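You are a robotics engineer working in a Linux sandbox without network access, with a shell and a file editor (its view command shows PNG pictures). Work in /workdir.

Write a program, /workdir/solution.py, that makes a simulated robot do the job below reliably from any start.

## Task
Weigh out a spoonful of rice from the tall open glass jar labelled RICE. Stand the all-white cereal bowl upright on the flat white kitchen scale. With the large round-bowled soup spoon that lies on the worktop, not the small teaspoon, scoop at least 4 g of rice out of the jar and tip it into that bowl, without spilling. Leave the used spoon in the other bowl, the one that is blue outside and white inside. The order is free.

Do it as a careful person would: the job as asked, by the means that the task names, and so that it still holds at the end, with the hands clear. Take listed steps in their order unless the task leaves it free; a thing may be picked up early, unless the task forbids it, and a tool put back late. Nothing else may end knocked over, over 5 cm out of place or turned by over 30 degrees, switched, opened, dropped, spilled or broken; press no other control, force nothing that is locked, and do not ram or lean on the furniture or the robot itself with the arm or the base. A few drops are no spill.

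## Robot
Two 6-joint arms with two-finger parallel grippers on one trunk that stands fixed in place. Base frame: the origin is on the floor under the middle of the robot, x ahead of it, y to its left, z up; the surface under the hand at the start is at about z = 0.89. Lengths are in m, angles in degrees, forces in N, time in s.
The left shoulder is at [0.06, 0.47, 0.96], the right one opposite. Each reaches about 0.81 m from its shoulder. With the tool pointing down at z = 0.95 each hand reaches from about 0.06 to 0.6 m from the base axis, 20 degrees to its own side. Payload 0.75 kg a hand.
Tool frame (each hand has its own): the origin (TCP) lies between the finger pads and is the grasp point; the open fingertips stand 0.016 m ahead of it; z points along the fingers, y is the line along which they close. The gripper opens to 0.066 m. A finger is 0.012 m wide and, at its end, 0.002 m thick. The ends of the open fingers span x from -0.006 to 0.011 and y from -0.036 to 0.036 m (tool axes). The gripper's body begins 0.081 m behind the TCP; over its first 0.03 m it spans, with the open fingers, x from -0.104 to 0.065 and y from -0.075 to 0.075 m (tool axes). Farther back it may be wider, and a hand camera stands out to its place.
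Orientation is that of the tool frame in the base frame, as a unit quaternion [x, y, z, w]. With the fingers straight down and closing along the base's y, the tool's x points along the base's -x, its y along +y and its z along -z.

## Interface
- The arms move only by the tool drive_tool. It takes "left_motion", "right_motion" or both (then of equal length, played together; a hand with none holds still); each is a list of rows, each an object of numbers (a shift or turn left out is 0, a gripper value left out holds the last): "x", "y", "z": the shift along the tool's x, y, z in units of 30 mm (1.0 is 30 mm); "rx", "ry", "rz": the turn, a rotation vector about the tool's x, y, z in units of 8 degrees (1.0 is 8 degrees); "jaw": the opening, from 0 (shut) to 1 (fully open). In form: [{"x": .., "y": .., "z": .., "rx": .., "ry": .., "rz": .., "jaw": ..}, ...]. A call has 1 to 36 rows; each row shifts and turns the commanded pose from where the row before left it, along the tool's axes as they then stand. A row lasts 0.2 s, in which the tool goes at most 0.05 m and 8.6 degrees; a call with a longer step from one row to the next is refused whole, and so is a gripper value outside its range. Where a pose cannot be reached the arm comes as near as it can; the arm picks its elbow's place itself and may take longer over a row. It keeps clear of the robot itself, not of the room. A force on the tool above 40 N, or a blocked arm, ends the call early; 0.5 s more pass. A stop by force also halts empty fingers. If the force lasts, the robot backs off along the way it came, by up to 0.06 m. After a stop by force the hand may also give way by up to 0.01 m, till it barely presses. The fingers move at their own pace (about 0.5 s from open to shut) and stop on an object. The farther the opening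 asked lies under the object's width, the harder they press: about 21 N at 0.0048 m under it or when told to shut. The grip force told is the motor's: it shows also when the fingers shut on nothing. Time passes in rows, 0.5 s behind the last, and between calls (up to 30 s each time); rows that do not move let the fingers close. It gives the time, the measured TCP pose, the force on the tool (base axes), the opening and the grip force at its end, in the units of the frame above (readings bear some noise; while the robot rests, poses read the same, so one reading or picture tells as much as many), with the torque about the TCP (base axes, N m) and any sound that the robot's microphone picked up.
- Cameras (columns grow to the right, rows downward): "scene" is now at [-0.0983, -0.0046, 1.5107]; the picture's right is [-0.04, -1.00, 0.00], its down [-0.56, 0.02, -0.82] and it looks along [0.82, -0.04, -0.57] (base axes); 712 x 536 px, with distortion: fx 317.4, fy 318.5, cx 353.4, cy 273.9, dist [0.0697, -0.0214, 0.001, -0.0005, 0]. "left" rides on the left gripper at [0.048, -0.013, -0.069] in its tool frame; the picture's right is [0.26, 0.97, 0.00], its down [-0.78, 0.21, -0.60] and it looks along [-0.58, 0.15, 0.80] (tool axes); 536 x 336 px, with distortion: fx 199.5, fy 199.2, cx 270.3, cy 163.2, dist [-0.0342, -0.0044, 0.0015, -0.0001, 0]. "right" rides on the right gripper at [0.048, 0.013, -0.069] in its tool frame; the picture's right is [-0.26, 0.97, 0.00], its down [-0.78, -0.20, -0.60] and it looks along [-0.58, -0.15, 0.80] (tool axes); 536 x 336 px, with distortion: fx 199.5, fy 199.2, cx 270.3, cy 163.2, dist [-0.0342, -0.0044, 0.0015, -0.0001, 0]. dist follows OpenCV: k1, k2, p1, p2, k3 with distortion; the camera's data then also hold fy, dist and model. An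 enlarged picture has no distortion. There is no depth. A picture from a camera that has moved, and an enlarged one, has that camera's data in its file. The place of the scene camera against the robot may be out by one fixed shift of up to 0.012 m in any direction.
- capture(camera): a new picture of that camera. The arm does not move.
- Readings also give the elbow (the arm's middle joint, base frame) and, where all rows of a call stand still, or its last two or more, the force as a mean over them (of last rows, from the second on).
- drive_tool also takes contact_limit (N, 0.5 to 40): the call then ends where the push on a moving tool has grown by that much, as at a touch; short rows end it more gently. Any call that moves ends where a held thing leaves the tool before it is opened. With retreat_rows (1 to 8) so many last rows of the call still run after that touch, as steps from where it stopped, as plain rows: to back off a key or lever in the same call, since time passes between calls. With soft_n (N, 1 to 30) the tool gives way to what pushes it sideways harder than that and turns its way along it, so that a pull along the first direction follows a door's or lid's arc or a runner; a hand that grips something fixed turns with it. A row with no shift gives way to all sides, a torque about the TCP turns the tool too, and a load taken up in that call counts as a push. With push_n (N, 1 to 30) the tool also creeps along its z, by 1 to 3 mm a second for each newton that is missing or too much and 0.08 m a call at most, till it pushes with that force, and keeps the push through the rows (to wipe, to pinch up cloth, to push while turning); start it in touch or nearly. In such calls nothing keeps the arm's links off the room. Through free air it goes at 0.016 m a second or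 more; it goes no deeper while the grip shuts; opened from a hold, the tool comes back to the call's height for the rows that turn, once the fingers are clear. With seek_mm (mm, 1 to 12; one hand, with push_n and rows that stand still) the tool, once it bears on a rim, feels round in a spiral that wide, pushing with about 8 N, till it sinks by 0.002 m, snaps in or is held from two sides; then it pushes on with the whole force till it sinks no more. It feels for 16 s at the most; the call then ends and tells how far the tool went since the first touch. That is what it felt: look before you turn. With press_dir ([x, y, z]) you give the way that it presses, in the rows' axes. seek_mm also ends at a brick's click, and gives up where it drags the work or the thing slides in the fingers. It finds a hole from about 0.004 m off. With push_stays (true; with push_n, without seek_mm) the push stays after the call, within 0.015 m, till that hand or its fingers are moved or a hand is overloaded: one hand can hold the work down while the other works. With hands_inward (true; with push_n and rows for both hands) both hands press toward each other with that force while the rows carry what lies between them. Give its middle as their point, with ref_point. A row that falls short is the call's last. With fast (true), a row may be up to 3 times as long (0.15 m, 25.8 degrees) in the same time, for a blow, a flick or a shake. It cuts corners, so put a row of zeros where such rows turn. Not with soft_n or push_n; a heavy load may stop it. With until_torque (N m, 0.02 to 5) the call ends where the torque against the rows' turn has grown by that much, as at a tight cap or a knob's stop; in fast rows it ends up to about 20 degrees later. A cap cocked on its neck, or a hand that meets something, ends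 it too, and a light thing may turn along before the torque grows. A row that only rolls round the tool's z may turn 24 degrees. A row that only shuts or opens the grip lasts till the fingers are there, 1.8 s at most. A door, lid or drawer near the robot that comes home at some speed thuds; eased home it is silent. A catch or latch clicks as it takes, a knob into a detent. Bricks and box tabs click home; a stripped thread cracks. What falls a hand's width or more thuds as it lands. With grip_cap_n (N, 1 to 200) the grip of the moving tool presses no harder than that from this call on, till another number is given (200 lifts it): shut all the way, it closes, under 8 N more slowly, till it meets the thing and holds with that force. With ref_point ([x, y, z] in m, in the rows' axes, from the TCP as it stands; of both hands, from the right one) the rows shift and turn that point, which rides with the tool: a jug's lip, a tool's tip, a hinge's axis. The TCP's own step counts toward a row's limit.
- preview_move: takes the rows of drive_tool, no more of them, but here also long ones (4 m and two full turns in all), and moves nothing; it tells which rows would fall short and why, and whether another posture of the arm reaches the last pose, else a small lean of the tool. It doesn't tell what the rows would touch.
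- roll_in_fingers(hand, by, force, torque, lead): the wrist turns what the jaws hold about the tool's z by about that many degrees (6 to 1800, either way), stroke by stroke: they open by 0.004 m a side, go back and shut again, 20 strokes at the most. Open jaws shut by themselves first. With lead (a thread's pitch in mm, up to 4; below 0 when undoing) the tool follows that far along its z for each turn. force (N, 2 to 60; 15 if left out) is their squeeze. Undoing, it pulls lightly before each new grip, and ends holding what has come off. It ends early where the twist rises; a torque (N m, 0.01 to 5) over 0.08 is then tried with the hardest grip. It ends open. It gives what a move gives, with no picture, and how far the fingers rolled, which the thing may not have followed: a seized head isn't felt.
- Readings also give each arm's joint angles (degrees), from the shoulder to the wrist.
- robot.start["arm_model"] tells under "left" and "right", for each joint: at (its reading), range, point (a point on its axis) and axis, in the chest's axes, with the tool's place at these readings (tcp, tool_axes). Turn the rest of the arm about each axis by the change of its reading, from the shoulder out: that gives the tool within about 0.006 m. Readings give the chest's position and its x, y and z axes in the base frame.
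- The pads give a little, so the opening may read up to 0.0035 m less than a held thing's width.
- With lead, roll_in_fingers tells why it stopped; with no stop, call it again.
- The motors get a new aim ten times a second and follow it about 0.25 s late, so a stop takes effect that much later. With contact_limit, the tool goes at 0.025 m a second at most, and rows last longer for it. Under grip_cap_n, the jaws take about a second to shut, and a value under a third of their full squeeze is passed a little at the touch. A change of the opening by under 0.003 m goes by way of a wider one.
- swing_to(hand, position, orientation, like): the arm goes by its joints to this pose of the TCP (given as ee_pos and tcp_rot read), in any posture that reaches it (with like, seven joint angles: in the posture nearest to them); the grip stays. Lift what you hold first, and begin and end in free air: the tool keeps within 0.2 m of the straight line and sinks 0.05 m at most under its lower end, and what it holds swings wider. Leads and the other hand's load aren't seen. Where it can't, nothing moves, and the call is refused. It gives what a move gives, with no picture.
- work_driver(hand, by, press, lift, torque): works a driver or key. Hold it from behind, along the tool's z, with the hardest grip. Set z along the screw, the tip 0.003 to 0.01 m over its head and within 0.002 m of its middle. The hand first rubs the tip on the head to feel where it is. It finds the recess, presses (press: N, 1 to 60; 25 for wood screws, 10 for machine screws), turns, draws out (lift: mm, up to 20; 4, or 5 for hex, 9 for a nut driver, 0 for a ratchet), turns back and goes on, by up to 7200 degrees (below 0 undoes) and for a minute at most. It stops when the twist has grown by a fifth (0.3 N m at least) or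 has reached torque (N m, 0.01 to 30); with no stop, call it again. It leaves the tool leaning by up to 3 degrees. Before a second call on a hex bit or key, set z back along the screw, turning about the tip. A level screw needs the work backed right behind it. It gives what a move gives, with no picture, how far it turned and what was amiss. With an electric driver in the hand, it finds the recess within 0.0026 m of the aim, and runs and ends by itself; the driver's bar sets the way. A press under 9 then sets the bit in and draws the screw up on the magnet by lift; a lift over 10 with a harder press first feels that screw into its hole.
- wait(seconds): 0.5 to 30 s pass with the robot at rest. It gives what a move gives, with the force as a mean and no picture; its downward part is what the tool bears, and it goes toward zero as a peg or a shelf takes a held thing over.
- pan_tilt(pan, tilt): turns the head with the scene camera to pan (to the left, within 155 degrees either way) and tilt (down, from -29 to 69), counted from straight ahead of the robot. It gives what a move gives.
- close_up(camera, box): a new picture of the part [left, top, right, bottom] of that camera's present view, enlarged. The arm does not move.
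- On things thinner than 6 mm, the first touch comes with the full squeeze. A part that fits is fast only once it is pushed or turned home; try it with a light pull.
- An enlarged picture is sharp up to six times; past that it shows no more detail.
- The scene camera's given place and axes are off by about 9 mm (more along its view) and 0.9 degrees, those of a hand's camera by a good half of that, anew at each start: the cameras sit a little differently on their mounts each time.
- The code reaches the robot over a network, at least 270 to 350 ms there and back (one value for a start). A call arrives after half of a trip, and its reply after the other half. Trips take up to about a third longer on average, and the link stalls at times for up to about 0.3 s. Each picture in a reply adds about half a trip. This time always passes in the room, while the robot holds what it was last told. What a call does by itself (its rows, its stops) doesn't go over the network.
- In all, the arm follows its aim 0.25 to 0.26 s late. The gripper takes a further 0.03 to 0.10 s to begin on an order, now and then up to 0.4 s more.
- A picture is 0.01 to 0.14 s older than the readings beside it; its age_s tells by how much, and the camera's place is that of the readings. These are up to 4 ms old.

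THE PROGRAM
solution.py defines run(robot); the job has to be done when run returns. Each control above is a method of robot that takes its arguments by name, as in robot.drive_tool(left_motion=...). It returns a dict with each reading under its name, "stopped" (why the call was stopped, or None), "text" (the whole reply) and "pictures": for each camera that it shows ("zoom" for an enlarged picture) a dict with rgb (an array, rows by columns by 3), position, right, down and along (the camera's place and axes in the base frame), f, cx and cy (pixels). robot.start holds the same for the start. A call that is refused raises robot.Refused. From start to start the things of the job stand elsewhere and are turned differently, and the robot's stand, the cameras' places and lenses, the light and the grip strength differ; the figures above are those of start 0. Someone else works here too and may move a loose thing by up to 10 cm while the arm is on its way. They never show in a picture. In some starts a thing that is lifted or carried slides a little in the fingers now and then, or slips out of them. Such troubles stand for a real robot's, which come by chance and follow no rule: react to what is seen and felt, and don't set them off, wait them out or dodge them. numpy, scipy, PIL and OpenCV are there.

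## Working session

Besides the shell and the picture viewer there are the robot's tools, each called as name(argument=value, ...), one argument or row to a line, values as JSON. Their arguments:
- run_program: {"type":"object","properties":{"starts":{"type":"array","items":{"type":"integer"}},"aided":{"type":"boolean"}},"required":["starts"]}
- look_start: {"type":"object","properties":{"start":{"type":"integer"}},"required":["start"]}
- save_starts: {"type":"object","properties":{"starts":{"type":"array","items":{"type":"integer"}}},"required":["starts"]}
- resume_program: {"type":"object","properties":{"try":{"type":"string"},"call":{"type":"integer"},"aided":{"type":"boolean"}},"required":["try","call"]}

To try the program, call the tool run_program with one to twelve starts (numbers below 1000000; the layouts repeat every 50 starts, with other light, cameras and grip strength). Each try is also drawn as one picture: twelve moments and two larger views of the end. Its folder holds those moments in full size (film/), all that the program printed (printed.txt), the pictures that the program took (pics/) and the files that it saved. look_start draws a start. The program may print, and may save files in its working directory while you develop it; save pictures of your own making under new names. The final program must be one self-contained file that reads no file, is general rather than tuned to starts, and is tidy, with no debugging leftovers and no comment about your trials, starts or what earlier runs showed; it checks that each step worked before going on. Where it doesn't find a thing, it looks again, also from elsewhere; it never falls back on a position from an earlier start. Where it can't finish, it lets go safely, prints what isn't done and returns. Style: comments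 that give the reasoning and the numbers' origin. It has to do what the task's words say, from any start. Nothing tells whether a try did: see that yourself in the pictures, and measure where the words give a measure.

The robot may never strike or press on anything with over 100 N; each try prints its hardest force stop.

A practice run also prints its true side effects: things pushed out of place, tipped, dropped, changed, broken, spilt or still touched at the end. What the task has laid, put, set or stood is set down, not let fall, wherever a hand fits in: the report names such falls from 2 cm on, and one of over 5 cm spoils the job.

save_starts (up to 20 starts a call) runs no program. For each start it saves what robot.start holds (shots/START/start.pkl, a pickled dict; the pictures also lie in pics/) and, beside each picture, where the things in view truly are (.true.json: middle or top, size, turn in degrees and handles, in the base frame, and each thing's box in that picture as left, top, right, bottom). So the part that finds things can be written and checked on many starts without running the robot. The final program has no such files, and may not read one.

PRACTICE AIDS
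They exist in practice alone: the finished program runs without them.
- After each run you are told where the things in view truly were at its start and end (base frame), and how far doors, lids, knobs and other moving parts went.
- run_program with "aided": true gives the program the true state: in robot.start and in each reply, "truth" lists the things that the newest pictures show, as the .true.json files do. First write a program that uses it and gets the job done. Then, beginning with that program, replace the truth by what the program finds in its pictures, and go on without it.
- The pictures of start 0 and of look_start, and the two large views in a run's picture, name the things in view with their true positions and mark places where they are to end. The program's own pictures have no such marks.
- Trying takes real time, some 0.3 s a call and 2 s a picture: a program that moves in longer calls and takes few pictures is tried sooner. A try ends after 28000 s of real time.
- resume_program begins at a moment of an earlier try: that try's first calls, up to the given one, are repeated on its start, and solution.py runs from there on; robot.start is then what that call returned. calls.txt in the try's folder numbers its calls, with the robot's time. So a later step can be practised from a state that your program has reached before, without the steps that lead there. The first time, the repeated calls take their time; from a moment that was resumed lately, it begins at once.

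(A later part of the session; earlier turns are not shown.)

```bash
cd /workdir; cat dev/src/f_job.py
```

```text
# ------------------------------------------------------------------ the job

LEAST_GRAMS = 5  # two readings rounded to the gram that lie 5 apart are at least 4 g apart
MOST_SPOONFULS, MOST_SETBACKS = 8, 14
BLIND_GRAMS = 2  # what a spoonful is counted as if the display can't be read: a third of a full one
STEEPEST, SHALLOWEST = 53, 42  # pitches at which the jar's neck lets the dish half under the rice, or just its tip
CARRY_Z = JAR_TOP + 0.055  # the spoon may truly be 0.02 m lower than it is read
CARRY_PITCH = 8  # rice stays on the spoon far beyond this, and the wrist keeps off its straight posture

# The pinch on the white bowl's rim, leaning with its wall, in the frame of the rim facing away from the arm.
RIM_GRIP = shift(-0.060, 0, -0.012) @ rot("y", -18) @ rot("z", 90) @ DOWN
FINGERTIPS = np.array([0.008, 0, 0.016])  # their corner that meets the worktop first
RESTING = shift(0.016, 0, -0.034) @ rot("y", 29)  # how the spoon comes to lie in a bowl, its handle on the rim
BOWL_POINTS = np.r_[ring(BOWL_RADIUS)[::6], ring(0.03, -BOWL_HEIGHT)[::12]]


def held_at(gap):
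    """Where the fingertips are along the spoon, told by the width of its tapered handle."""
    return np.interp(gap, (0.0055, 0.0073, 0.0082, 0.0093, 0.0105), (-0.062, -0.080, -0.094, -0.107, -0.120))


def fingertip_height(x, pitch):
    """How far fingertips at x lie above the dish's middle; they reach as far under the handle as the dish does."""
    return apply(rot("y", pitch), (x, 0, -DISH[2]))[2]


def spoon_grip(lean, turned=0, x=GRIP_X, tilt=0):
    """The tool in the spoon's frame: fingertips on the worktop, leaning toward the dish and tilted sideways."""
    return (shift(x, 0, 0.0003 * abs(tilt) - DISH[2]) @ rot("x", tilt) @ rot("y", -lean) @ rot("z", turned)
            @ DOWN @ shift(-FINGERTIPS))


# Grips from above, the surest first; the others make room beside the jar.
UPRIGHT_GRIPS = [spoon_grip(lean, turned, x, tilt) for x, tilt in ((GRIP_X, 0), (-0.103, 0), (GRIP_X, 12), (GRIP_X, -12))
                 for turned in (0, 180) for lean in (0, 20, -20)]


def lookout(spoon, grip):
    """A pose over a grip from which the hand's camera sees the dish; a hand turned round has to stand back."""
    return spoon @ shift(0.07 if grip[1, 1] < 0 else 0, 0, 0.065) @ grip


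def lying_like(seen):
    """The spoon as a hand's camera saw it, but with the height and tilt that the worktop gives it."""
    return shift(apply(seen, (GRIP_X, 0, 0))[:2], TABLE + DISH[2]) @ rot("z", bearing(seen[:2, 0])) @ shift(-GRIP_X, 0, 0)


def scoop_path(steepest, x=GRIP_X):
    """The dish's way down into the jar and through the rice, as (forward, down from the mouth, pitch).

    The dish takes up only what its tip passes under, so it goes in at the near side
    and sweeps across, as deep as it can with the handle and the fingertips at x 4 mm off
    the mouth. The tip keeps as far off the wall, which widens under the neck.
    """
    def deepest(forward, pitch):
        handle = apply(rot("y", pitch), np.insert(HANDLE[:, :2], 1, 0, axis=1) - (0, 0, 0.0012 + 0.004))
        return min(np.interp(MOUTH_RADIUS + forward, -handle[:, 0], handle[:, 2]), fingertip_height(x, pitch) - 0.004)

    down = [(-0.006, 0, steepest - 10), (-0.009, 0.014, steepest)]
    more = np.interp(steepest, (47, STEEPEST), (0.004, 0))  # only a shallow dive needs all the room there is
    sweep = [(s, deepest(s, p), p) for s, p in ((-0.009, steepest), (0.003, steepest), (0.017 + more, steepest),
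                                                (0.018 + more / 2, (steepest + 38) / 2), (0.017, 38), (0.011, 33))]
    return down, sweep + [(0.005, 0.013, 27), (0, -0.003, 20), (0, -0.03, CARRY_PITCH + 4)]


class Job:
    def __init__(self, robot):
        self.left, self.right, self.eyes = Arm(robot, "left"), Arm(robot, "right"), Eyes(robot)
        self.seen = self.eyes.seen
        self.hold = None  # the spoon in the left tool's frame, as last seen
        self.empty = None  # the scale's reading with the empty bowl
        self.misses = {}  # how far from its place in the scene picture a hand has seen a thing
        self.pinch, self.grip = None, None  # the left tool as it took the spoon, in the base's frame and the spoon's
        self.laid = None  # the spoon as it was laid, from the blue bowl's middle
        self.grams, self.spoonfuls, self.laden = 0, 0, False

    # Looking round

    def park(self, arm):
        """Beside the worktop's middle and high up, out of the scene camera's view."""
        if arm.load is None:
            arm.travel(shift(0.27, 0.6 * arm.outward, 1.2) @ rot("y", -20) @ DOWN, self.eyes.posts())
        else:
            self.carry(arm.facing(shift(0.42, 0.55, 1.15)) @ rot("y", CARRY_PITCH))

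    def carry(self, goal):
        """Take the spoon above the jar's height and straight to a goal, which keeps it level and over the worktop.

        An empty spoon is swung instead where the goal is lower, or the wrist would have to turn over.
        """
        arm, now = self.left, self.left.pose @ self.hold
        way = [shift(0, 0, max(CARRY_Z - now[2, 3], 0)) @ now, goal]
        tools = [T @ inv(self.hold) for T in between([now] + way, 0.02, 10)]
        if self.laden:
            arm.glide(way, self.hold)
        elif goal[2, 3] > CARRY_Z - 0.001 and arm.joints[4] > 0 and arm.follows(tools, arm.joints[3]):
            arm.glide(way, self.hold, speed=0.1, turn=30)
        else:
            arm.travel(tools[-1], self.eyes.posts())

    def find(self, name):
        """Find a thing with the scene camera, turned if need be, else with a free hand's; tell with which."""
        for head in (None, (20, 38), (-20, 38), (0, 42)):
            if head:
                self.eyes.turn_head(*head)
            self.eyes.look("scene")
            if self.eyes.search(name, "scene"):
                return "scene"
            if name == "spoon":  # it can lie behind the jar, and turning the head doesn't change that
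                break
        for arm in (self.left,) if name == "spoon" else (self.left, self.right):
            if arm.load is not None:
                continue
            for x, y in ((0.36, 0.48), (0.30, 0.30)):
                post = arm.camera_pose((x, y * arm.outward, 1.2), (0.46, 0.28 * arm.outward, TABLE))
                arm.travel(post, self.eyes.posts())
                self.eyes.look(arm.side)
                found = self.eyes.search(name, arm.side)
                if found:
                    break
            self.park(arm)
            if found:
                return arm.side
        raise Setback(f"the {name} isn't to be seen")

    def survey(self):
        self.park(self.right)
        self.park(self.left)
        self.eyes.turn_head(0, 42)
        for name in ("scale", "jar", "blue bowl"):
            self.find(name)
        self.find_white_bowl()

    def find_white_bowl(self):
        """Tell whether it stands on the middle of the scale."""
        self.find("white bowl")
        bowl, eye = self.seen["white bowl"], self.eyes.wide["scene"].eye
        raised = shift((eye - place(bowl)) * SCALE_HEIGHT / (eye[2] - bowl[2, 3])) @ bowl
        if (np.abs(apply(inv(self.seen["scale"]), place(raised))[:2]) < 0.085).all():
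            self.seen["white bowl"] = raised

    def bowl_is_on_scale(self):
        return apart(self.seen["white bowl"], self.seen["scale"]) < 0.03

    def steer(self, arm, name, thing, within):
        """A thing as the hand's own camera sees it; that is true to the fingers whatever the arm's error.

        The search is wide enough to find a thing that was moved, rather than a poor likeness in its old place.
        """
        kind = KINDS[name]
        spread = (0.12, 0.12, 0.025, 7 + kind.roll, 7, min(kind.turn, 15))
        support, T = fit([self.eyes.look(arm.side)], kind.shape, thing, spread, coarse=0.005, tries=150000)[0]
        if support < 0.42 or apart(T, thing) > within:
            raise Setback(f"the {name} is no longer where it was")
        return T

    def scene_error(self, name, T):
        """How far the scene camera is off against a hand that has seen a thing at T.

        A large miss may also mean that the thing was moved: it counts only once a new look gives the same.
        """
        miss = (place(T) - place(self.seen[name])) * (1, 1, 0)
        if min(norm(miss), norm(miss - self.misses.pop(name, 0))) > 0.022:
            self.misses[name] = miss
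            raise Setback(f"the {name} isn't where it was seen")
        return miss

    # The white bowl

    def stand_bowl_on_scale(self):
        arm, eyes = self.right, self.eyes
        bowl = arm.facing(self.seen["white bowl"])
        arm.set_jaw(1.0)
        arm.travel(bowl @ RIM_GRIP @ shift(0, 0, -0.09), eyes.posts())
        bowl = self.steer(arm, "white bowl", bowl, 0.1)
        eyes.correct(self.scene_error("white bowl", bowl))
        arm.reach(bowl @ RIM_GRIP @ shift(0, 0, -0.04), jaw=0.7)
        bowl = self.steer(arm, "white bowl", bowl, 0.02)
        eyes.correct(self.scene_error("white bowl", bowl))
        arm.reach(bowl @ RIM_GRIP)
        arm.grip(apply(inv(RIM_GRIP), BOWL_POINTS))
        bowl = arm.facing(self.seen.pop("white bowl"))
        hold = inv(arm.pose) @ bowl

        def over_pan(height):
            middle = arm.facing(shift(0, 0, BOWL_HEIGHT + height) @ self.seen["scale"])
            for short in np.linspace(0, 0.025, 6):
                if arm.solve(middle @ shift(-short, 0, 0) @ inv(hold), spare=0.3) is not None:
                    break
            return middle @ shift(-short, 0, 0)

        arm.reach(shift(0, 0, 0.05) @ bowl, hold, within=0.01, speed=0.04)
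        arm.reach(over_pan(0.032), hold, within=0.01, speed=0.1)
        eyes.look("scene")
        eyes.search("scale", "scene")
        arm.reach(over_pan(0.032), hold, within=0.01)
        arm.reach(over_pan(0.012), hold, speed=0.04)
        arm.press_down(2, 0.05)
        arm.release(0.5)
        arm.glide([arm.pose @ shift(0, 0, -0.07)])
        self.seen["white bowl"] = shift(0, 0, BOWL_HEIGHT) @ self.seen["scale"]
        self.park(arm)
        self.find_white_bowl()
        if not self.bowl_is_on_scale():
            raise Setback("the white bowl doesn't stand on the middle of the scale")

    def post_second_eye(self):
        """Hold the right hand's camera to the right of the scale, looking across the scene camera's view.

        It is rolled so that its own finger doesn't hide the far part of the worktop.
        """
        pan = place(self.seen["scale"])
        self.right.set_jaw(1.0)
        post = self.right.camera_pose(pan + (0.01, -0.3, 0.36), pan + (0.01, -0.02, 0.03), roll=30)
        self.right.travel(post, self.eyes.posts())
        self.eyes.calibrate()

    # Taking the spoon

    def steepest_scoop(self, hold, spare=0.3):
        """The steepest dive into the jar that the left arm reaches, with the spoon held so."""
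        for steepest in range(STEEPEST, 37, -1):
            if self.left.follows([self.in_jar(*p) @ inv(hold) for p in sum(scoop_path(steepest), [])], spare=spare):
                break
        return steepest

    def can_grip(self, spoon, grip, posts):
        poses = between([lookout(spoon, grip), shift(0, 0, 0.03) @ spoon @ grip, spoon @ grip], 0.02, 10)
        return self.left.follows(poses) and self.left.clearance(poses, posts) > 0.015

    def take_spoon(self):
        """Take the spoon so that it can scoop; it is laid otherwise first if it has to be."""
        # The hand leans toward the dish so that it stands upright at the dive. Past
        # 52 degrees its camera would meet the worktop; a far jar needs all of that.
        grips = [spoon_grip(lean) for lean in (46, 52, 40, 34)]
        grips = [grip for grip in grips if self.steepest_scoop(inv(grip), spare=1) > 50] or [spoon_grip(52)]
        for _ in range(3):
            self.sight_spoon()
            posts = np.r_[self.eyes.posts(), self.eyes.clutter()]
            grip = next((grip for grip in grips if self.can_grip(self.seen["spoon"], grip, posts)), None)
            if grip is not None:
                self.pinch_spoon(grip, posts)
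                self.shift_grip()
                self.square_grip(posts)
                return self.left.glide([shift(0, 0, 0.06) @ self.pinch], speed=0.04)
            self.turn_spoon(grips[0], posts)
            self.park(self.left)
        raise Setback("the spoon doesn't come to lie where it can be taken")

    def sight_spoon(self):
        """Find the spoon and look at it from just above; from then on, all places are true to the left hand."""
        camera = self.find("spoon")
        arm, spoon, posts = self.left, self.seen["spoon"], np.r_[self.eyes.posts(), self.eyes.clutter()]
        arm.set_jaw(1.0)
        for above in (lookout(spoon, grip) for grip in UPRIGHT_GRIPS):
            if arm.solve(above) is not None and arm.clearance([above], posts) > 0.02:
                arm.travel(above, posts)
                spoon = lying_like(self.steer(arm, "spoon", spoon, 0.06))
                if camera == "scene":
                    self.eyes.correct(self.scene_error("spoon", spoon))
                self.seen["spoon"] = spoon
                return

    def pinch_spoon(self, grip, posts):
        arm, spoon = self.left, self.seen["spoon"]
        arm.travel(lookout(spoon, grip), posts)
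        # The arm's error differs in this posture. A leaning hand's camera sees the spoon from
        # so low down that it doesn't tell how far ahead it lies.
        support, seen = fit([self.eyes.look("left")], spoon_shape, spoon, (0.003, 0.03, 0.025, 20, 7, 10), tries=40000)[0]
        if support < 0.33:
            raise Setback("the spoon is no longer where it was")
        self.pinch, self.grip, self.hold, self.laden = lying_like(seen) @ grip, grip, inv(grip), False
        arm.glide([shift(0, 0, 0.03) @ self.pinch], jaw=0.6)
        arm.reach(shift(0, 0, 0.012) @ self.pinch, speed=0.03)
        self.close_on_handle()

    def close_on_handle(self):
        arm = self.left
        arm.press_down(4, 0.04)
        arm.drive([shift(0, 0, 0.007) @ arm.aim])  # takes the push off, so that the fingertips can slide
        arm.grip(apply(self.hold, SPOON_POINTS), least_gap=0.003)  # rolled onto its edge, the handle gives 2 mm

    def shift_grip(self):
        """Grip anew, twice at most, while the fingers feel that they are over 9 mm off GRIP_X."""
        arm = self.left
        for _ in range(2):
            miss = GRIP_X - held_at(arm.gap)
            if abs(miss) > 0.009:
                self.pinch = self.pinch @ self.hold @ shift(miss, 0, 0) @ inv(self.hold)
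                arm.release(0.4)
                arm.lift(0.012)
                arm.reach(shift(0, 0, 0.012) @ self.pinch, speed=0.03)
                self.close_on_handle()

    def square_grip(self, posts):
        """Grip anew with the hand tilted as the spoon has come to lie.

        The finger that meets the handle first rolls the spoon on its dish, by up to 17 degrees,
        and a handle pinched over 14 degrees askew in time rolls onto its edge. Now that the handle
        lies midway between the fingers, the spoon keeps its roll; only open fingers let it be seen.
        """
        arm, tips = self.left, shift(GRIP_X, 0, -DISH[2])
        arm.release(0.6)
        level = arm.pose @ self.hold
        roll = np.clip(self.eyes.roll_between_fingers(level), -15, 15)
        arm.set_jaw(0.25)
        for tilt in (roll, roll / 2) if abs(roll) > 6 else ():
            tools = between([arm.pose, level @ tips @ rot("x", tilt) @ inv(self.hold @ tips)], 0.01, 3)
            if arm.follows(tools, arm.joints[3], spare=0.3) and arm.clearance(tools, posts) > 0.01:
                arm.glide(tools[1:], turn=12)
                break
        self.close_on_handle()

    def put_spoon_down(self):
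        """Lower the spoon the last bit onto the worktop, and let go."""
        self.left.least_gap = ANY_GAP  # a handle that rolls now falls flat again by itself
        self.left.press_down(2, 0.08)
        self.left.release(0.6)
        self.left.lift(0.05)

    def put_spoon_back(self):
        self.left.travel(shift(0, 0, 0.07) @ self.pinch, self.eyes.posts())
        self.left.glide([shift(0, 0, 0.025) @ self.pinch], speed=0.04)
        self.put_spoon_down()

    def turn_spoon(self, final_grip, posts):
        """Lay the spoon, held from above, where the leaning hand can take it."""
        arm, spoon = self.left, self.seen["spoon"]
        grips = [grip for grip in UPRIGHT_GRIPS if self.can_grip(spoon, grip, posts)]
        pivot = shift(-0.075, 0, 0)
        start, ways = spoon @ pivot, []
        for move, askew in product(lattice(*[np.linspace(-0.12, 0.12, 9)] * 2, (0,)), (-60, -40, -25, 25)):
            end = arm.facing(shift(place(start) + move)) @ rot("z", askew)
            turn = wrap(bearing(end[:2, 0]) - bearing(start[:2, 0]))
            ways += [(norm(move) + 0.0004 * abs(t), move, t) for t in (turn, turn - 360 * np.sign(turn))]
        for _, move, turn in sorted(ways, key=lambda way: way[0]):
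            way = [shift(k * move) @ start @ rot("z", k * turn) @ inv(pivot) for k in np.linspace(0, 1, 13)]
            swept, laid = np.vstack([apply(T, SPOON_POINTS) for T in way]), apply(way[-1], SPOON_POINTS)
            room = min(0.025, distance_to(apply(spoon, SPOON_POINTS), posts).min() - 0.002)
            if (laid[:, 0].min() < self.eyes.front_edge() + 0.03 or distance_to(swept, posts).min() < room
                    or distance_to(laid, posts).min() < 0.04
                    or not all(self.can_grip(shift(d) @ way[-1], final_grip, posts)
                               for d in lattice((-0.015, 0.015), (-0.015, 0.015), (0,)))):
                continue
            for grip in grips:
                tools = [shift(0, 0, 0.025) @ T @ grip for T in way]
                if arm.follows(tools) and arm.clearance(tools, posts) > 0.015:
                    self.pinch_spoon(grip, posts)
                    arm.least_gap = ANY_GAP  # for this short way, a handle on its edge will do
                    arm.lift(0.025)
                    error = shift(place(arm.pose) - place(tools[0]))
                    arm.glide([error @ T for T in tools], turn=35)
                    return self.put_spoon_down()
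        raise Setback("there is no room to take the spoon")

    # Using the spoon

    def in_jar(self, forward, down, pitch):
        """The spoon's pose at the jar.

        Beyond 0.51 m from the shoulder, an upright hand is at the end of the arm's reach. There
        the spoon is turned and, while it is steep, rolled, which leans the wrist back.
        """
        jar = self.left.facing(self.seen["jar"])
        slant = np.interp(apart(jar, shift(self.left.shoulder)), (0.51, 0.59), (0, 35))
        return (jar @ rot("z", -slant) @ shift(forward, 0, MOUTH_OVER_RING - down)
                @ rot("y", pitch) @ rot("x", np.interp(pitch, (35, 47), (0, slant))))

    def over_jar(self):
        return self.in_jar(0, JAR_TOP - CARRY_Z, CARRY_PITCH)

    def see_hold(self, name, doubt):
        """Look where the spoon truly is, within doubt (m) of where it should be; tell whether it was seen."""
        tool = self.left.pose
        T = self.eyes.spoon_at(name, held_spoon_shape, [tool @ self.hold], doubt)
        if T is not None:
            self.hold = inv(tool) @ T
        return T is not None

    def see_laden_dish(self, name):
        """The same with rice on the spoon, which may have sunk it about the fingers.

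        Only the dish's place is taken over: levelled again, such a spoon would sink on till it fell.
        """
        tool, fingers = self.left.pose, shift(GRIP_X, 0, 0)
        guesses = [tool @ self.hold @ fingers @ rot("y", sunk) @ inv(fingers) for sunk in (0, 22)]
        T = self.eyes.spoon_at(name, laden_spoon_shape, guesses, 0.03)
        if T is not None:
            self.hold = shift(place(inv(tool) @ T) - place(self.hold)) @ self.hold
        return T is not None

    def must_see_hold(self, name):
        """Look twice; a spoon that has shifted too far in the fingers is put down, to be taken anew."""
        for nudge in (0, 0.02):
            if nudge:
                self.left.glide([shift(0, 0, nudge) @ self.left.pose])
            if self.see_hold(name, 0.035):
                return
        self.put_spoon_back()
        raise Setback("the spoon wasn't seen where the hand should hold it")

    def scoop(self):
        arm = self.left
        if held_at(arm.gap) > -0.07:  # then the dish would hardly reach the rice
            self.put_spoon_back()
            raise Setback("the spoon is held too short")
        self.carry(self.over_jar())
        self.must_see_hold("jar")
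        # Rolled or sunk by more than the arm's own error, it might slip out with the rice on it.
        if abs(roll_of(inv(self.hold))) > 14 or turn_of(self.grip @ self.hold)[1] > 12:
            self.put_spoon_back()
            raise Setback("the spoon lies askew in the fingers")
        level_hold = self.hold
        arm.reach(self.in_jar(-0.003, -0.032, 35), self.hold)
        if not self.see_hold("jar", 0.02):
            self.must_see_hold("jar")
        steepest = self.steepest_scoop(self.hold)
        if steepest < SHALLOWEST:  # a new grip undoes what the spoon has turned in the fingers
            self.put_spoon_back()
            raise Setback("the jar is too far off to scoop")
        arm.reach(self.in_jar(-0.003, -0.028, 35), self.hold, speed=0.03)
        arm.glide([self.in_jar(*p) for p in scoop_path(steepest)[0]], self.hold, speed=0.03, turn=15)
        self.see_hold("jar", 0.01)
        # The arm's error changes with its posture: go from that of the steep spoon back to that of the level one.
        steepest, tools = self.steepest_scoop(self.hold), []
        for p in scoop_path(steepest, held_at(arm.gap))[1]:
            share = (steepest - p[2]) / (steepest - CARRY_PITCH)
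            tools.append(self.in_jar(*p) @ inv(blend(self.hold, level_hold, share)))
        self.hold, self.laden = level_hold, True
        arm.glide(tools, speed=0.025, turn=12)
        # A dish that is still in the mouth would pull the jar over on the way to the bowl.
        arm.glide([shift(0, 0, 0.02) @ self.over_jar()], self.hold, speed=0.04)
        if not self.see_laden_dish("jar"):
            arm.glide([shift(0, 0, 0.04) @ arm.pose], speed=0.04)

    def best_path(self, path_of, options, posts):
        """Of the spoon's paths that the arm can follow, the first with ample room, else the roomiest.

        Only for want of room does the arm go near its limits.
        """
        best = (0.003, None)
        for (spare, ample), option in product(((1, 0.035), (0.4, 0.015)), options):
            if best[0] < ample:
                tools = [T @ inv(self.hold) for T in between(path_of(*option), 0.03, 15)]
                if self.left.follows(tools, spare=spare):
                    best = max(best, (self.left.clearance(tools, posts), option), key=lambda b: b[0])
        if best[1] is None:
            raise Setback("the left hand has no room at the bowl")
        return best[1]

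    def pour(self):
        arm = self.left

        def path(steeper, short, side, askew):
            # The rice leaves between 50 and 75 degrees of roll, by the lower edge and a little
            # forward. The rising pitch keeps the handle off the rim; more lifts the hand over the jar.
            bowl = arm.facing(self.seen["white bowl"]) @ rot("z", askew) @ shift(-short, 0.013 * side, 0)
            above = bowl @ shift(-0.02, 0, CARRY_Z - bowl[2, 3]) @ rot("y", CARRY_PITCH)
            tipping = (0.048, CARRY_PITCH, 0), (0.034, 10, 25), (0.025, 16, 50), (0.022, 21, 75), (0.022, 23, 100)
            return [above] + [bowl @ shift(0, 0, z) @ rot("y", pitch + steeper) @ rot("x", side * roll)
                              for z, pitch, roll in tipping]

        options = product((0, 5, 10), (0.01, 0.03), (1, -1), (10, 5, 0, 20, 30, -10, 40, -20, 50, -30))
        option = self.best_path(path, options, self.eyes.posts())
        self.carry(path(*option)[0])
        self.see_laden_dish("white bowl")  # if the rice hides its outline, the hold seen at the jar is good enough
        poses = path(*option)
        arm.glide(poses, self.hold, speed=0.04, turn=18)
        self.spoonfuls, self.laden = self.spoonfuls + 1, False
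        arm.glide([poses[-1]] * 4 + poses[::-1], self.hold, turn=35)
        self.park(arm)

    def weigh(self):
        """The scale's reading, or None if no camera can make it out."""
        for camera in ("scene", "scene", "right") if self.eyes.calibrated else ("scene",) * 3:
            grams = self.eyes.read_scale(camera)
            if grams is not None:
                return grams
        return None

    def weigh_out_rice(self):
        while self.grams < LEAST_GRAMS and self.spoonfuls < MOST_SPOONFULS:
            if not self.laden:
                self.scoop()
            self.pour()
            now = self.weigh()
            self.grams = BLIND_GRAMS * self.spoonfuls if None in (now, self.empty) else now - self.empty

    def lay_spoon_in_blue_bowl(self):
        arm = self.left

        def path(pitch, askew):
            # The dish stops 2 mm over and 7 mm short of where it will rest; the fingertips keep 4 mm over the rim.
            low = max(place(RESTING)[2] + 0.002, 0.004 - fingertip_height(held_at(arm.gap), pitch))
            bowl = arm.facing(self.seen["blue bowl"]) @ rot("z", askew)
            return [bowl @ shift(place(RESTING)[0] - 0.007, 0, z) @ rot("y", pitch) for z in (0.05, low)]

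        option = self.best_path(path, product((36, 31, 26, 21, 16), sorted(range(-70, 80, 10), key=abs)),
                                self.eyes.posts(but=["blue bowl"]))
        self.carry(path(*option)[0])
        self.must_see_hold("blue bowl")
        above, inside = path(*option)
        arm.glide([above], self.hold, speed=0.04)
        arm.least_gap = ANY_GAP  # a spoon that rolls at a touch of the bowl may stay there
        arm.glide([inside], self.hold, speed=0.04)
        arm.reach(inside, self.hold)
        arm.release(0.4)
        self.laid, self.laden = rot("z", bearing(inside[:2, 0])) @ RESTING, False
        arm.rise(0.07)

    def spoon_is_in_blue_bowl(self):
        if self.laid is not None and not self.eyes.sees_spoon_near(shift(place(self.seen["blue bowl"])) @ self.laid):
            self.laid = None
        return self.laid is not None

    # The whole

    def carry_on(self):
        """Look round, then do whatever is still to be done; tell whether there was nothing."""
        self.survey()
        bowl_stands, spoon_lies = self.bowl_is_on_scale(), self.spoon_is_in_blue_bowl()
        if not bowl_stands:
            self.stand_bowl_on_scale()
        if not self.spoonfuls:
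            self.empty = self.weigh()
        if not spoon_lies:
            self.post_second_eye()
            if self.left.load is None:
                self.take_spoon()
            self.weigh_out_rice()
            self.lay_spoon_in_blue_bowl()
        return bowl_stands and spoon_lies

    def back_off(self, arm):
        """After a setback, rise clear of everything. The bowl is set down, and so is a spoon that has rolled."""
        rolled, arm.least_gap = not arm.holds(), ANY_GAP
        if not arm.holds():
            arm.load = None
        elif arm is self.right:
            arm.load = None
            with suppress(Setback):
                arm.press_down(2, 0.25)
        with suppress(Setback):
            lowest = apply(arm.pose, HAND_POINTS if arm.load is None else arm.load)[:, 2].min()
            if lowest < CARRY_Z:
                if arm.load is None:
                    arm.set_jaw(0.6)
                arm.rise(min(CARRY_Z + 0.02 - lowest, 0.12))
        with suppress(Setback):
            if norm(place(arm.aim) - place(arm.pose)) > 0.03:
                arm.swing(arm.joints)  # brings a stray aim back to where the arm is
            if rolled and arm.load is not None:
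                self.put_spoon_back()

    def give_up(self):
        """Get rid of the spoon gently, and take the hands away."""
        for way in (self.lay_spoon_in_blue_bowl, self.put_spoon_back):
            with suppress(Setback):
                if self.left.load is not None:
                    way()
        for arm in (self.left, self.right):
            with suppress(Setback):
                self.park(arm)

    def report(self):
        if not ("white bowl" in self.seen and "scale" in self.seen and self.bowl_is_on_scale()):
            print("Not done: the white bowl doesn't stand on the scale.")
        if self.grams < LEAST_GRAMS:
            print(f"Not done: only {self.grams} g of rice are in the white bowl.")
        if self.laid is None:
            print("Not done: the spoon doesn't lie in the blue bowl.")


def run(robot):
    job = Job(robot)
    for _ in range(MOST_SETBACKS):
        try:
            if job.carry_on():
                break
        except (Setback, robot.Refused) as setback:
            print(f"Looking again: {setback}.")
            job.back_off(job.left)
            job.back_off(job.right)
    else:
        job.give_up()
    job.report()
```

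```bash
cd /workdir; cat dev/src/a_geom.py dev/src/b_things.py dev/src/d_arm.py
```

```text
"""Weigh out a spoonful of rice.

The right hand stands the white bowl on the scale and then holds its camera as a
second eye beside the scene camera. The left hand takes the soup spoon, scoops,
tips the rice into the bowl till the scale shows enough, and lays the spoon in
the blue bowl.

The arms lie up to 2 cm and 6 degrees from where they are read, so every close
move is steered by pictures taken just before it: the outline of each thing is
fitted to the edges in them. Poses are 4 x 4 matrices in the base frame; lengths
are in m and angles in degrees.
"""
from collections import namedtuple
from contextlib import suppress
from functools import lru_cache
from itertools import product

import cv2
import numpy as np
from scipy.optimize import least_squares
from scipy.spatial.transform import Rotation

inv, norm = np.linalg.inv, np.linalg.norm
RNG = np.random.default_rng(0)


class Setback(Exception):
    """A step didn't work; after a new look it can be tried again."""


# ---------------------------------------------------------------- geometry

def shift(*xyz):
    T = np.eye(4)
    T[:3, 3] = np.hstack(xyz)
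    return T


def rot(axis, degrees=1.0):
    """A turn about "x", "y" or "z", or by a multiple of a rotation vector."""
    if isinstance(axis, str):
        axis = np.eye(3)["xyz".index(axis)]
    T = np.eye(4)
    T[:3, :3] = Rotation.from_rotvec(np.multiply(axis, degrees), degrees=True).as_matrix()
    return T


def place(T):
    return T[:3, 3]


def turn_of(T):
    return Rotation.from_matrix(T[:3, :3]).as_rotvec(degrees=True)


def apply(T, points):
    return np.asarray(points) @ T[:3, :3].T + T[:3, 3]


def unit(v):
    return v / norm(v, axis=-1, keepdims=True)


def bearing(v):
    return np.degrees(np.arctan2(v[1], v[0]))


def roll_of(T):
    """How far a frame's y rises above the level."""
    return np.degrees(np.arcsin(T[2, 1]))


def wrap(degrees):
    return (degrees + 180) % 360 - 180


def apart(A, B):
    """The distance between two poses, seen from above."""
    return norm(A[:2, 3] - B[:2, 3])


def blend(A, B, share):
    T = A @ rot(turn_of(inv(A) @ B), share)
    T[:3, 3] = place(A) + share * (place(B) - place(A))
    return T


def between(poses, step, turn):
    """Close-set poses on straight lines through the given ones."""
    out = poses[:1]
    for A, B in zip(poses, poses[1:]):
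        n = int(max(norm(place(B) - place(A)) / step, norm(turn_of(inv(A) @ B)) / turn)) + 1
        out += [blend(A, B, (k + 1) / n) for k in range(n)]
    return out


def lattice(xs, ys, zs):
    return np.array(list(product(xs, ys, zs)), float)


def distance_to(points, posts):
    """Each point's distance to the nearest upright cylinder (x, y, radius, top)."""
    posts = np.reshape(posts, (-1, 4))
    side = norm(points[:, None, :2] - posts[:, :2], axis=2) - posts[:, 2]
    above = points[:, None, 2] - posts[:, 3]
    outside = np.hypot(np.maximum(side, 0), np.maximum(above, 0))
    return (outside + np.minimum(np.maximum(side, above), 0)).min(1, initial=1.0)


# -------------------------------------------------------------- the things
# Sizes are measured on the things. A shape is a function of the eye's place in
# the thing's frame; it gives the edges seen from there as rows of a point and
# a direction.

TABLE = 0.89

# Bowls: the origin is the middle of the rim.
BOWL_HEIGHT, BOWL_RADIUS = 0.061, 0.0641
BOWL_WALL = ((0.0650, 0), (0.0634, -0.010), (0.0590, -0.022), (0.0508, -0.036), (0.040, -0.047), (0.030, -0.054))

# Jar: its glass mouth is nearly invisible, so the origin is the middle of the
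# wire ring round its neck. The rice lies 0.05 m under the mouth.
RING_HEIGHT, RING_RADIUS = 0.1425, 0.0363
MOUTH_OVER_RING, MOUTH_RADIUS = 0.0155, 0.0325
JAR_RADIUS, JAR_TOP = 0.045, TABLE + RING_HEIGHT + MOUTH_OVER_RING

# Scale: the origin is the middle of the pan; the display lies toward -x.
SCALE_HEIGHT, SCALE_FRONT, DISPLAY_X = 0.018, -0.128, -0.104

# Spoon: the origin is the middle of its dish at rim level, x points to the tip.
# The handle is given as x, z and half its width.
DISH = np.array([0.024, 0.0225, 0.0135])
HANDLE = np.array([(-0.025, 0.0010, 0.0034), (-0.034, 0.0023, 0.0026), (-0.044, 0.0033, 0.0026),
                   (-0.058, 0.0019, 0.0027), (-0.078, -0.0023, 0.0035), (-0.098, -0.0059, 0.0044),
                   (-0.115, -0.0101, 0.0054), (-0.132, -0.0121, 0.0059), (-0.147, -0.0111, 0.0048)])
# Where the fingertips take the handle. Farther back, the laden spoon sinks about a weak grip
# (at -0.103 even the empty one needs 14 of its 21 N); farther forward, they meet the jar's mouth.
GRIP_X = -0.085
SPOON_POINTS = np.r_[lattice((-0.015, 0.02), (-0.018, 0.018), (-0.008,)), lattice((-0.05, -0.1, -0.15), (0,), (-0.01,))]


def ring(radius, z=0.0):
    a = np.linspace(0, 2 * np.pi, 48, endpoint=False)
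    return np.c_[radius * np.cos(a), radius * np.sin(a), np.full(48, z)]


def line(points, step, closed=False):
    """Evenly spaced edge points along a line."""
    if closed:
        points = np.r_[points, points[:1]]
    s = np.r_[0, np.cumsum(norm(np.diff(points, axis=0), axis=1))]
    t = np.linspace(0, s[-1], round(s[-1] / step) + 2)
    p = np.column_stack([np.interp(t, s, column) for column in points.T])
    return np.c_[(p[1:] + p[:-1]) / 2, unit(np.diff(p, axis=0))]


def silhouette(points, eye, step):
    """The outline of a convex body."""
    ahead = unit(points.mean(0) - eye)
    right, down = np.linalg.svd(ahead[None])[2][1:]
    rays = points - eye
    flat = np.c_[rays @ right, rays @ down] / (rays @ ahead)[:, None]
    hull = cv2.convexHull(np.float32(1000 * flat), returnPoints=False)[:, 0]
    return line(points[hull], step, closed=True)


def strip(middle, eye, half_width, half_height):
    """Both edges of a rod with an oval cross-section."""
    across = unit(np.cross(middle[:, :3] - eye, middle[:, 3:]))
    level = (across * unit(np.cross((0, 0, 1), middle[:, 3:]))).sum(1) ** 2
    half = np.sqrt(half_width ** 2 * level + half_height ** 2 * (1 - level))[:, None]
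    return np.vstack([np.c_[middle[:, :3] + side * half * across, middle[:, 3:]] for side in (1, -1)])


def bowl_shape(eye):
    wall = silhouette(np.vstack([ring(r, z) for r, z in BOWL_WALL]), eye, 0.008)
    return np.r_[strip(line(ring(BOWL_RADIUS), 0.01, closed=True), eye, 0.0011, 0.0011), wall[wall[:, 2] < -0.004]]


def ring_shape(eye):
    return strip(line(ring(RING_RADIUS), 0.005, closed=True), eye, 0.0012, 0.0012)


def jar_shape(eye):
    """The ring, and the sides and foot of the rice under it."""
    rice = silhouette(np.r_[ring(0.042, -0.035), ring(0.042, 0.004 - RING_HEIGHT)], eye, 0.005)
    return np.r_[ring_shape(eye), rice[rice[:, 2] < -0.037]]


def display_shape(eye):
    """The display and the tare button beside it."""
    display = lattice((-0.012, 0.012), (-0.030, 0.030), (0,))[[0, 1, 3, 2]] + (DISPLAY_X, 0, 0)
    button = ring(0.009, 0.002) + (DISPLAY_X, -0.055, 0)
    return np.r_[line(display, 0.004, closed=True), line(button, 0.003, closed=True)]


def scale_shape(eye):
    corners = np.vstack([ring(0.02) + c for c in lattice((SCALE_FRONT + 0.02, 0.072), (-0.065, 0.065), (-0.001,))])
    return np.r_[display_shape(eye), silhouette(corners, eye, 0.014)]


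def spoon_shape(eye):
    dish = np.vstack([ring(np.sqrt(1 - k ** 1.3), -k) for k in (0, 0.2, 0.45, 0.7, 0.9, 0.99)]) * DISH
    outer, rim = silhouette(dish, eye, 0.004), line(dish[:48], 0.004, closed=True)
    inner = rim[norm(rim[:, None, :3] - outer[:, :3], axis=2).min(1) > 0.003]
    middle = line(np.insert(HANDLE[:, :2], 1, 0, axis=1), 0.005)
    sides = strip(middle, eye, np.interp(-middle[:, 0], -HANDLE[:, 0], HANDLE[:, 2]), 0.0012)
    end = line(ring(HANDLE[-1, 2])[14:35] + np.insert(HANDLE[-1, :2], 1, 0), 0.002)
    return np.r_[outer, inner, sides, end]


def held_spoon_shape(eye):
    """The part of the spoon that lies ahead of the fingers."""
    edges = spoon_shape(eye)
    return edges[edges[:, 0] > -0.072]


def laden_spoon_shape(eye):
    """The same without the dish's far rim, which the rice hides."""
    edges = held_spoon_shape(eye)
    return edges[(edges[:, 0] < -DISH[0]) | (edges[:, :2] @ unit(eye[:2]) > -0.002) | (edges[:, 2] < -0.002)]


def end_on_spoon_shape(eye):
    """What shows clearly from behind the handle: the dish's two sides, and the handle where the fingers are."""
    edges = spoon_shape(eye)
    return edges[(np.abs(edges[:, 1]) > 0.008) | (np.abs(edges[:, 0] + 0.08) < 0.02)]


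# -------------------------------------------------------------------- arms
# Link lengths and joint ranges are those of the robot's arm model. The joints
# are, from the shoulder out: yaw, lift, elbow, wrist roll, wrist pitch, twist.

UPPER_ARM, FOREARM, WRIST_TO_TCP, ELBOW_OFFSET = 0.3059, 0.300, 0.200, 11.31
LOWEST = np.array([-175, -104, 2, -175, -105, -175])
HIGHEST = np.array([175, 70, 178, 175, 126, 175])
# By friction each joint trails its aim by so much: half its play between a move and the reverse one.
FRICTION = np.array([0.25, 0.65, 0.43, 0.42, 0.28, 0.15])
ANY_GAP = 0.001  # fingers that shut on nothing read less
DOWN = np.diag([-1.0, 1, -1, 1])
# Points on the hand in the tool's axes: fingertips, fingers, rail, camera and bracket, wrist.
HAND_POINTS = np.r_[lattice((0,), (-0.025, 0.025), (0.016,)), lattice((-0.015, 0.015), (-0.04, 0.04), (-0.04,)),
                    lattice((-0.035, 0.035), np.linspace(-0.075, 0.075, 5), (-0.081, -0.12)),
                    lattice((-0.11, -0.07, 0.06), (-0.025, 0.025), (-0.078, -0.12)),
                    lattice((-0.035, 0.035), (-0.035, 0.035), (-0.16, -0.22))]


class Arm:
    """One arm. pose is the tool as it is read, aim the tool as it is commanded."""

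    def __init__(self, robot, side):
        self.robot, self.side = robot, side
        self.outward = 1 if side == "left" else -1
        self.shoulder = np.array([0.06, 0.47 * self.outward, 0.96])
        self.signs = np.array([-self.outward, 1, 1, -self.outward, 1, -self.outward])
        self.load = None  # points of what the fingers hold, in the tool's axes
        self.least_gap = ANY_GAP  # with the fingers closer than this, the load is no longer held as it should be
        self.heading = np.zeros(6)  # which way each joint last moved
        self.note(robot.start)
        self.aim = self.pose

    def note(self, reply):
        self.pose = shift(reply[self.side + "_ee_pos"])
        self.pose[:3, :3] = Rotation.from_quat(reply[self.side + "_tcp_rot"]).as_matrix()
        self.gap, self.squeeze = reply[self.side + "_finger_gap"], reply[self.side + "_finger_force"]
        self.joints = np.delete(reply[self.side + "_joint angles"], 2) * self.signs

    def facing(self, T):
        """T turned about its own z so that its x points away from the shoulder."""
        return T @ rot("z", bearing(T[:3, :3].T @ ((place(T) - self.shoulder) * (1, 1, 0))))

    def tool_at(self, joints):
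        yaw, lift, elbow, roll, pitch, twist = joints
        return (shift(self.shoulder) @ rot("z", yaw) @ rot("y", lift + ELBOW_OFFSET) @ shift(0, 0, UPPER_ARM)
                @ rot("y", elbow - ELBOW_OFFSET) @ shift(0, 0, FOREARM)
                @ rot("z", roll) @ rot("y", pitch) @ rot("z", twist) @ shift(0, 0, WRIST_TO_TCP))

    def solve(self, T, roll=None, spare=1.0):
        """The joints for a tool pose, or None.

        Of the wrist's two postures, that nearer to a given roll is taken, else the
        one pitched forward unless it needs a large roll. With spare 1, room is left
        at all limits for the sag and for corrections, and the wrist keeps off its
        straight posture, where the arm can't follow a line.
        """
        wrist = apply(T, (0, 0, -WRIST_TO_TCP)) - self.shoulder
        span = norm(wrist)
        if not 0.13 + 0.03 * spare < span < UPPER_ARM + FOREARM - 0.001 - 0.011 * spare:
            return None
        a, b = UPPER_ARM, FOREARM
        lift = np.degrees(np.arccos(wrist[2] / span) - np.arccos((a * a + span * span - b * b) / (2 * a * span)))
        bend = np.degrees(np.arccos((span * span - a * a - b * b) / (2 * a * b)))
        M = rot("y", -lift - bend) @ rot("z", -bearing(wrist)) @ T
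        joints = np.array([bearing(wrist), lift - ELBOW_OFFSET, bend + ELBOW_OFFSET, bearing(M[:2, 2]),
                           np.degrees(np.arccos(np.clip(M[2, 2], -1, 1))), bearing((-M[2, 0], M[2, 1]))])
        if abs(joints[3]) > 125 if roll is None else abs(wrap(joints[3] - roll)) > 90:
            joints[3:] = wrap(joints[3] + 180), -joints[4], wrap(joints[5] + 180)
        room = np.minimum(joints - LOWEST, HIGHEST - joints).min()
        return joints if room > 1 + 7 * spare and abs(joints[4]) >= 13 * spare else None

    def follows(self, poses, roll=None, spare=1.0):
        """Whether the arm can go through these close-set poses with no joint winding past its end."""
        last = None
        for T in poses:
            joints = self.solve(T, roll, spare)
            if joints is None or last is not None and np.abs(joints - last).max() > 200:
                return False
            last, roll = joints, joints[3]
        return True

    def clearance(self, poses, posts, load=None):
        points = HAND_POINTS if load is None else np.r_[HAND_POINTS, load]
        return distance_to(np.vstack([apply(T, points) for T in poses]), posts).min()

    def holds(self):
        return self.squeeze > 5 and self.gap > self.least_gap

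    def check(self, reply):
        self.note(reply)
        if reply["stopped"]:
            self.aim = self.pose
        if self.load is not None and not self.holds():
            self.note(self.robot.wait(seconds=1.0))  # fingers that gave way for a moment shut again
            if not self.holds():
                raise Setback(f"the {self.side} hand lost its hold")
        if reply["stopped"]:
            raise Setback(f"the {self.side} arm was stopped: {reply['stopped']}")

    def swing(self, joints):
        T = self.tool_at(joints)
        try:
            reply = self.robot.swing_to(hand=self.side, position=place(T).tolist(),
                                        orientation=Rotation.from_matrix(T[:3, :3]).as_quat().tolist(),
                                        like=np.insert(joints * self.signs, 2, 0).tolist())
        except self.robot.Refused as refusal:
            if np.abs(joints - self.joints).max() < 30:
                raise Setback(f"the {self.side} arm can't get there: {refusal}")
            self.swing((self.joints + joints) / 2)  # shorter arcs keep nearer to the straight line
            return self.swing(joints)
        self.aim, self.heading = T, np.clip((joints - self.joints) / 3, -1, 1)
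        self.check(reply)

    def travel(self, goal, posts):
        """Swing to a pose, drawing back and outward at the shoulder as far as it takes to clear everything."""
        start, end = self.joints, self.solve(goal, spare=0)
        if end is None:
            raise Setback(f"a pose is out of the {self.side} arm's reach")
        posts = np.r_[posts, [(0, 0, 9, TABLE)]]
        routes = []
        dodges = [np.array([out * self.outward, -back, 0, 0, 0, 0]) for out, back in
                  ((0, 0), (0, 10), (0, 20), (0, 32), (15, 20), (20, 35))]
        for pair in sorted(product(dodges, repeat=2), key=lambda pair: np.abs(pair).sum()):
            stops = [start] + [q + dodge for q, dodge in zip((start, end), pair) if dodge.any()] + [end]
            if min(q[1] for q in stops) < LOWEST[1] + 5:
                continue
            way = [self.tool_at(q) for a, b in zip(stops, stops[1:]) for q in np.linspace(a, b, 12)]
            # Near its ends a route can't have more room than the ends have.
            slack = np.min([self.clearance([T], posts, self.load) - min(0.05, *(
                self.clearance([E], posts, self.load) + 0.2 * norm(place(T) - place(E)) for E in (way[0], way[-1])))
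                for T in way])
            routes.append((slack, stops))
            if slack > -0.003:
                break
        slack, stops = max(routes, key=lambda route: route[0])
        if slack < -0.025:
            raise Setback(f"the {self.side} arm has no free way")
        for joints in stops[1:]:
            self.swing(joints)

    def drive(self, aims, jaw=None, **options):
        """One row for each aim, or more where that step is too long for one."""
        aims = between([self.aim] + aims, 0.04, 8)[1:]
        for first in range(0, len(aims), 36):
            rows = []
            for aim in aims[first:first + 36]:
                step, self.aim = inv(self.aim) @ aim, aim
                values = np.r_[place(step) / 0.03, turn_of(step) / 8].tolist()
                rows.append(dict(zip(("x", "y", "z", "rx", "ry", "rz"), values), **({} if jaw is None else {"jaw": jaw})))
            self.check(self.robot.drive_tool(**{self.side + "_motion": rows}, **options))

    def glide(self, goals, hold=np.eye(4), speed=0.06, turn=20, jaw=None):
        """Take the frame that rides at hold on the tool through the goals, on straight lines.

        The aim leads each joint by its friction. What else it now lies off the
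        reading is the sag of the soft joints, and that is kept up too.
        """
        path = [T @ inv(hold) for T in between([self.pose @ hold] + goals, 0.2 * speed, 0.2 * turn)]
        aims, heading, last = [], self.heading, None
        for T in path:
            roll = (self.joints if last is None else last)[3]
            joints = next((q for q in (self.solve(T, r, spare=0) for r in (roll, roll + 180)) if q is not None), None)
            if joints is None:
                raise Setback(f"a move is out of the {self.side} arm's reach")
            if last is not None:
                heading = np.clip(heading + (joints - last) / 0.1, -1, 1)
            aims.append(self.tool_at(joints + FRICTION * heading))
            last = joints
        sag, lean = place(self.aim) - place(aims[0]), rot(turn_of(self.aim @ inv(aims[0])))
        if norm(sag) > 0.045:
            raise Setback(f"the {self.side} arm doesn't follow its aim")
        self.heading = heading
        self.drive([shift(place(T) + sag) @ lean @ shift(-place(T)) @ T for T in aims[1:]], jaw)

    def reach(self, goal, hold=np.eye(4), within=0.003, **pace):
        """Glide to a goal, and make up twice at most for what friction leaves over."""
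        self.glide([goal], hold, **pace)
        for _ in range(2):
            if norm(place(self.pose @ hold) - place(goal)) > within:
                self.glide([goal], hold, speed=0.04)

    def lift(self, height):
        """Go straight up from a touch; the first centimetre of the aim's way only unwinds the joints."""
        self.reach(shift(0, 0, height) @ self.pose, within=0.3 * height, speed=0.04)

    def rise(self, distance):
        """Draw back, half upward and half along the fingers."""
        way = unit((0, 0, 1) - self.pose[:3, 2])
        self.drive([shift(d * way) @ self.aim for d in np.linspace(0, distance, 9)[1:]])

    def set_jaw(self, opening):
        self.drive([self.aim] * 4, jaw=opening)

    def press_down(self, force, most):
        """Creep down till something bears the hand with that force."""
        top = self.pose[2, 3]
        while top - self.pose[2, 3] < most:
            before = self.pose[2, 3]
            self.drive([self.aim] * 10, push_n=force, press_dir=(-self.aim[2, :3]).tolist())
            self.aim = shift(place(self.pose) - place(self.aim)) @ self.aim  # the creep has moved the aim along
            if before - self.pose[2, 3] < 0.002:
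                return
        raise Setback(f"the {self.side} hand met nothing on its way down")

    def grip(self, load, least_gap=ANY_GAP):
        self.set_jaw(0.0)
        if not least_gap < self.gap < 0.016:
            raise Setback(f"the {self.side} hand missed its grip")
        self.load, self.least_gap = load, least_gap

    def release(self, opening):
        self.load = None
        self.set_jaw(opening)

    def camera_pose(self, eye, target, roll=0):
        """The tool pose that holds the hand's camera at eye, looking at target."""
        s = self.outward
        mount = shift(0.048, -0.013 * s, -0.069)
        mount[:3, :3] = Rotation.from_matrix(np.c_[(0.26 * s, 0.97, 0), (-0.78, 0.21 * s, -0.6),
                                                   (-0.58, 0.15 * s, 0.8)]).as_matrix()
        ahead = unit(np.subtract(target, eye))
        right = unit(np.cross(ahead, (0, 0, 1)))
        camera = shift(eye)
        camera[:3, :3] = np.c_[right, np.cross(ahead, right), ahead]
        return camera @ rot("z", roll) @ inv(mount)
```

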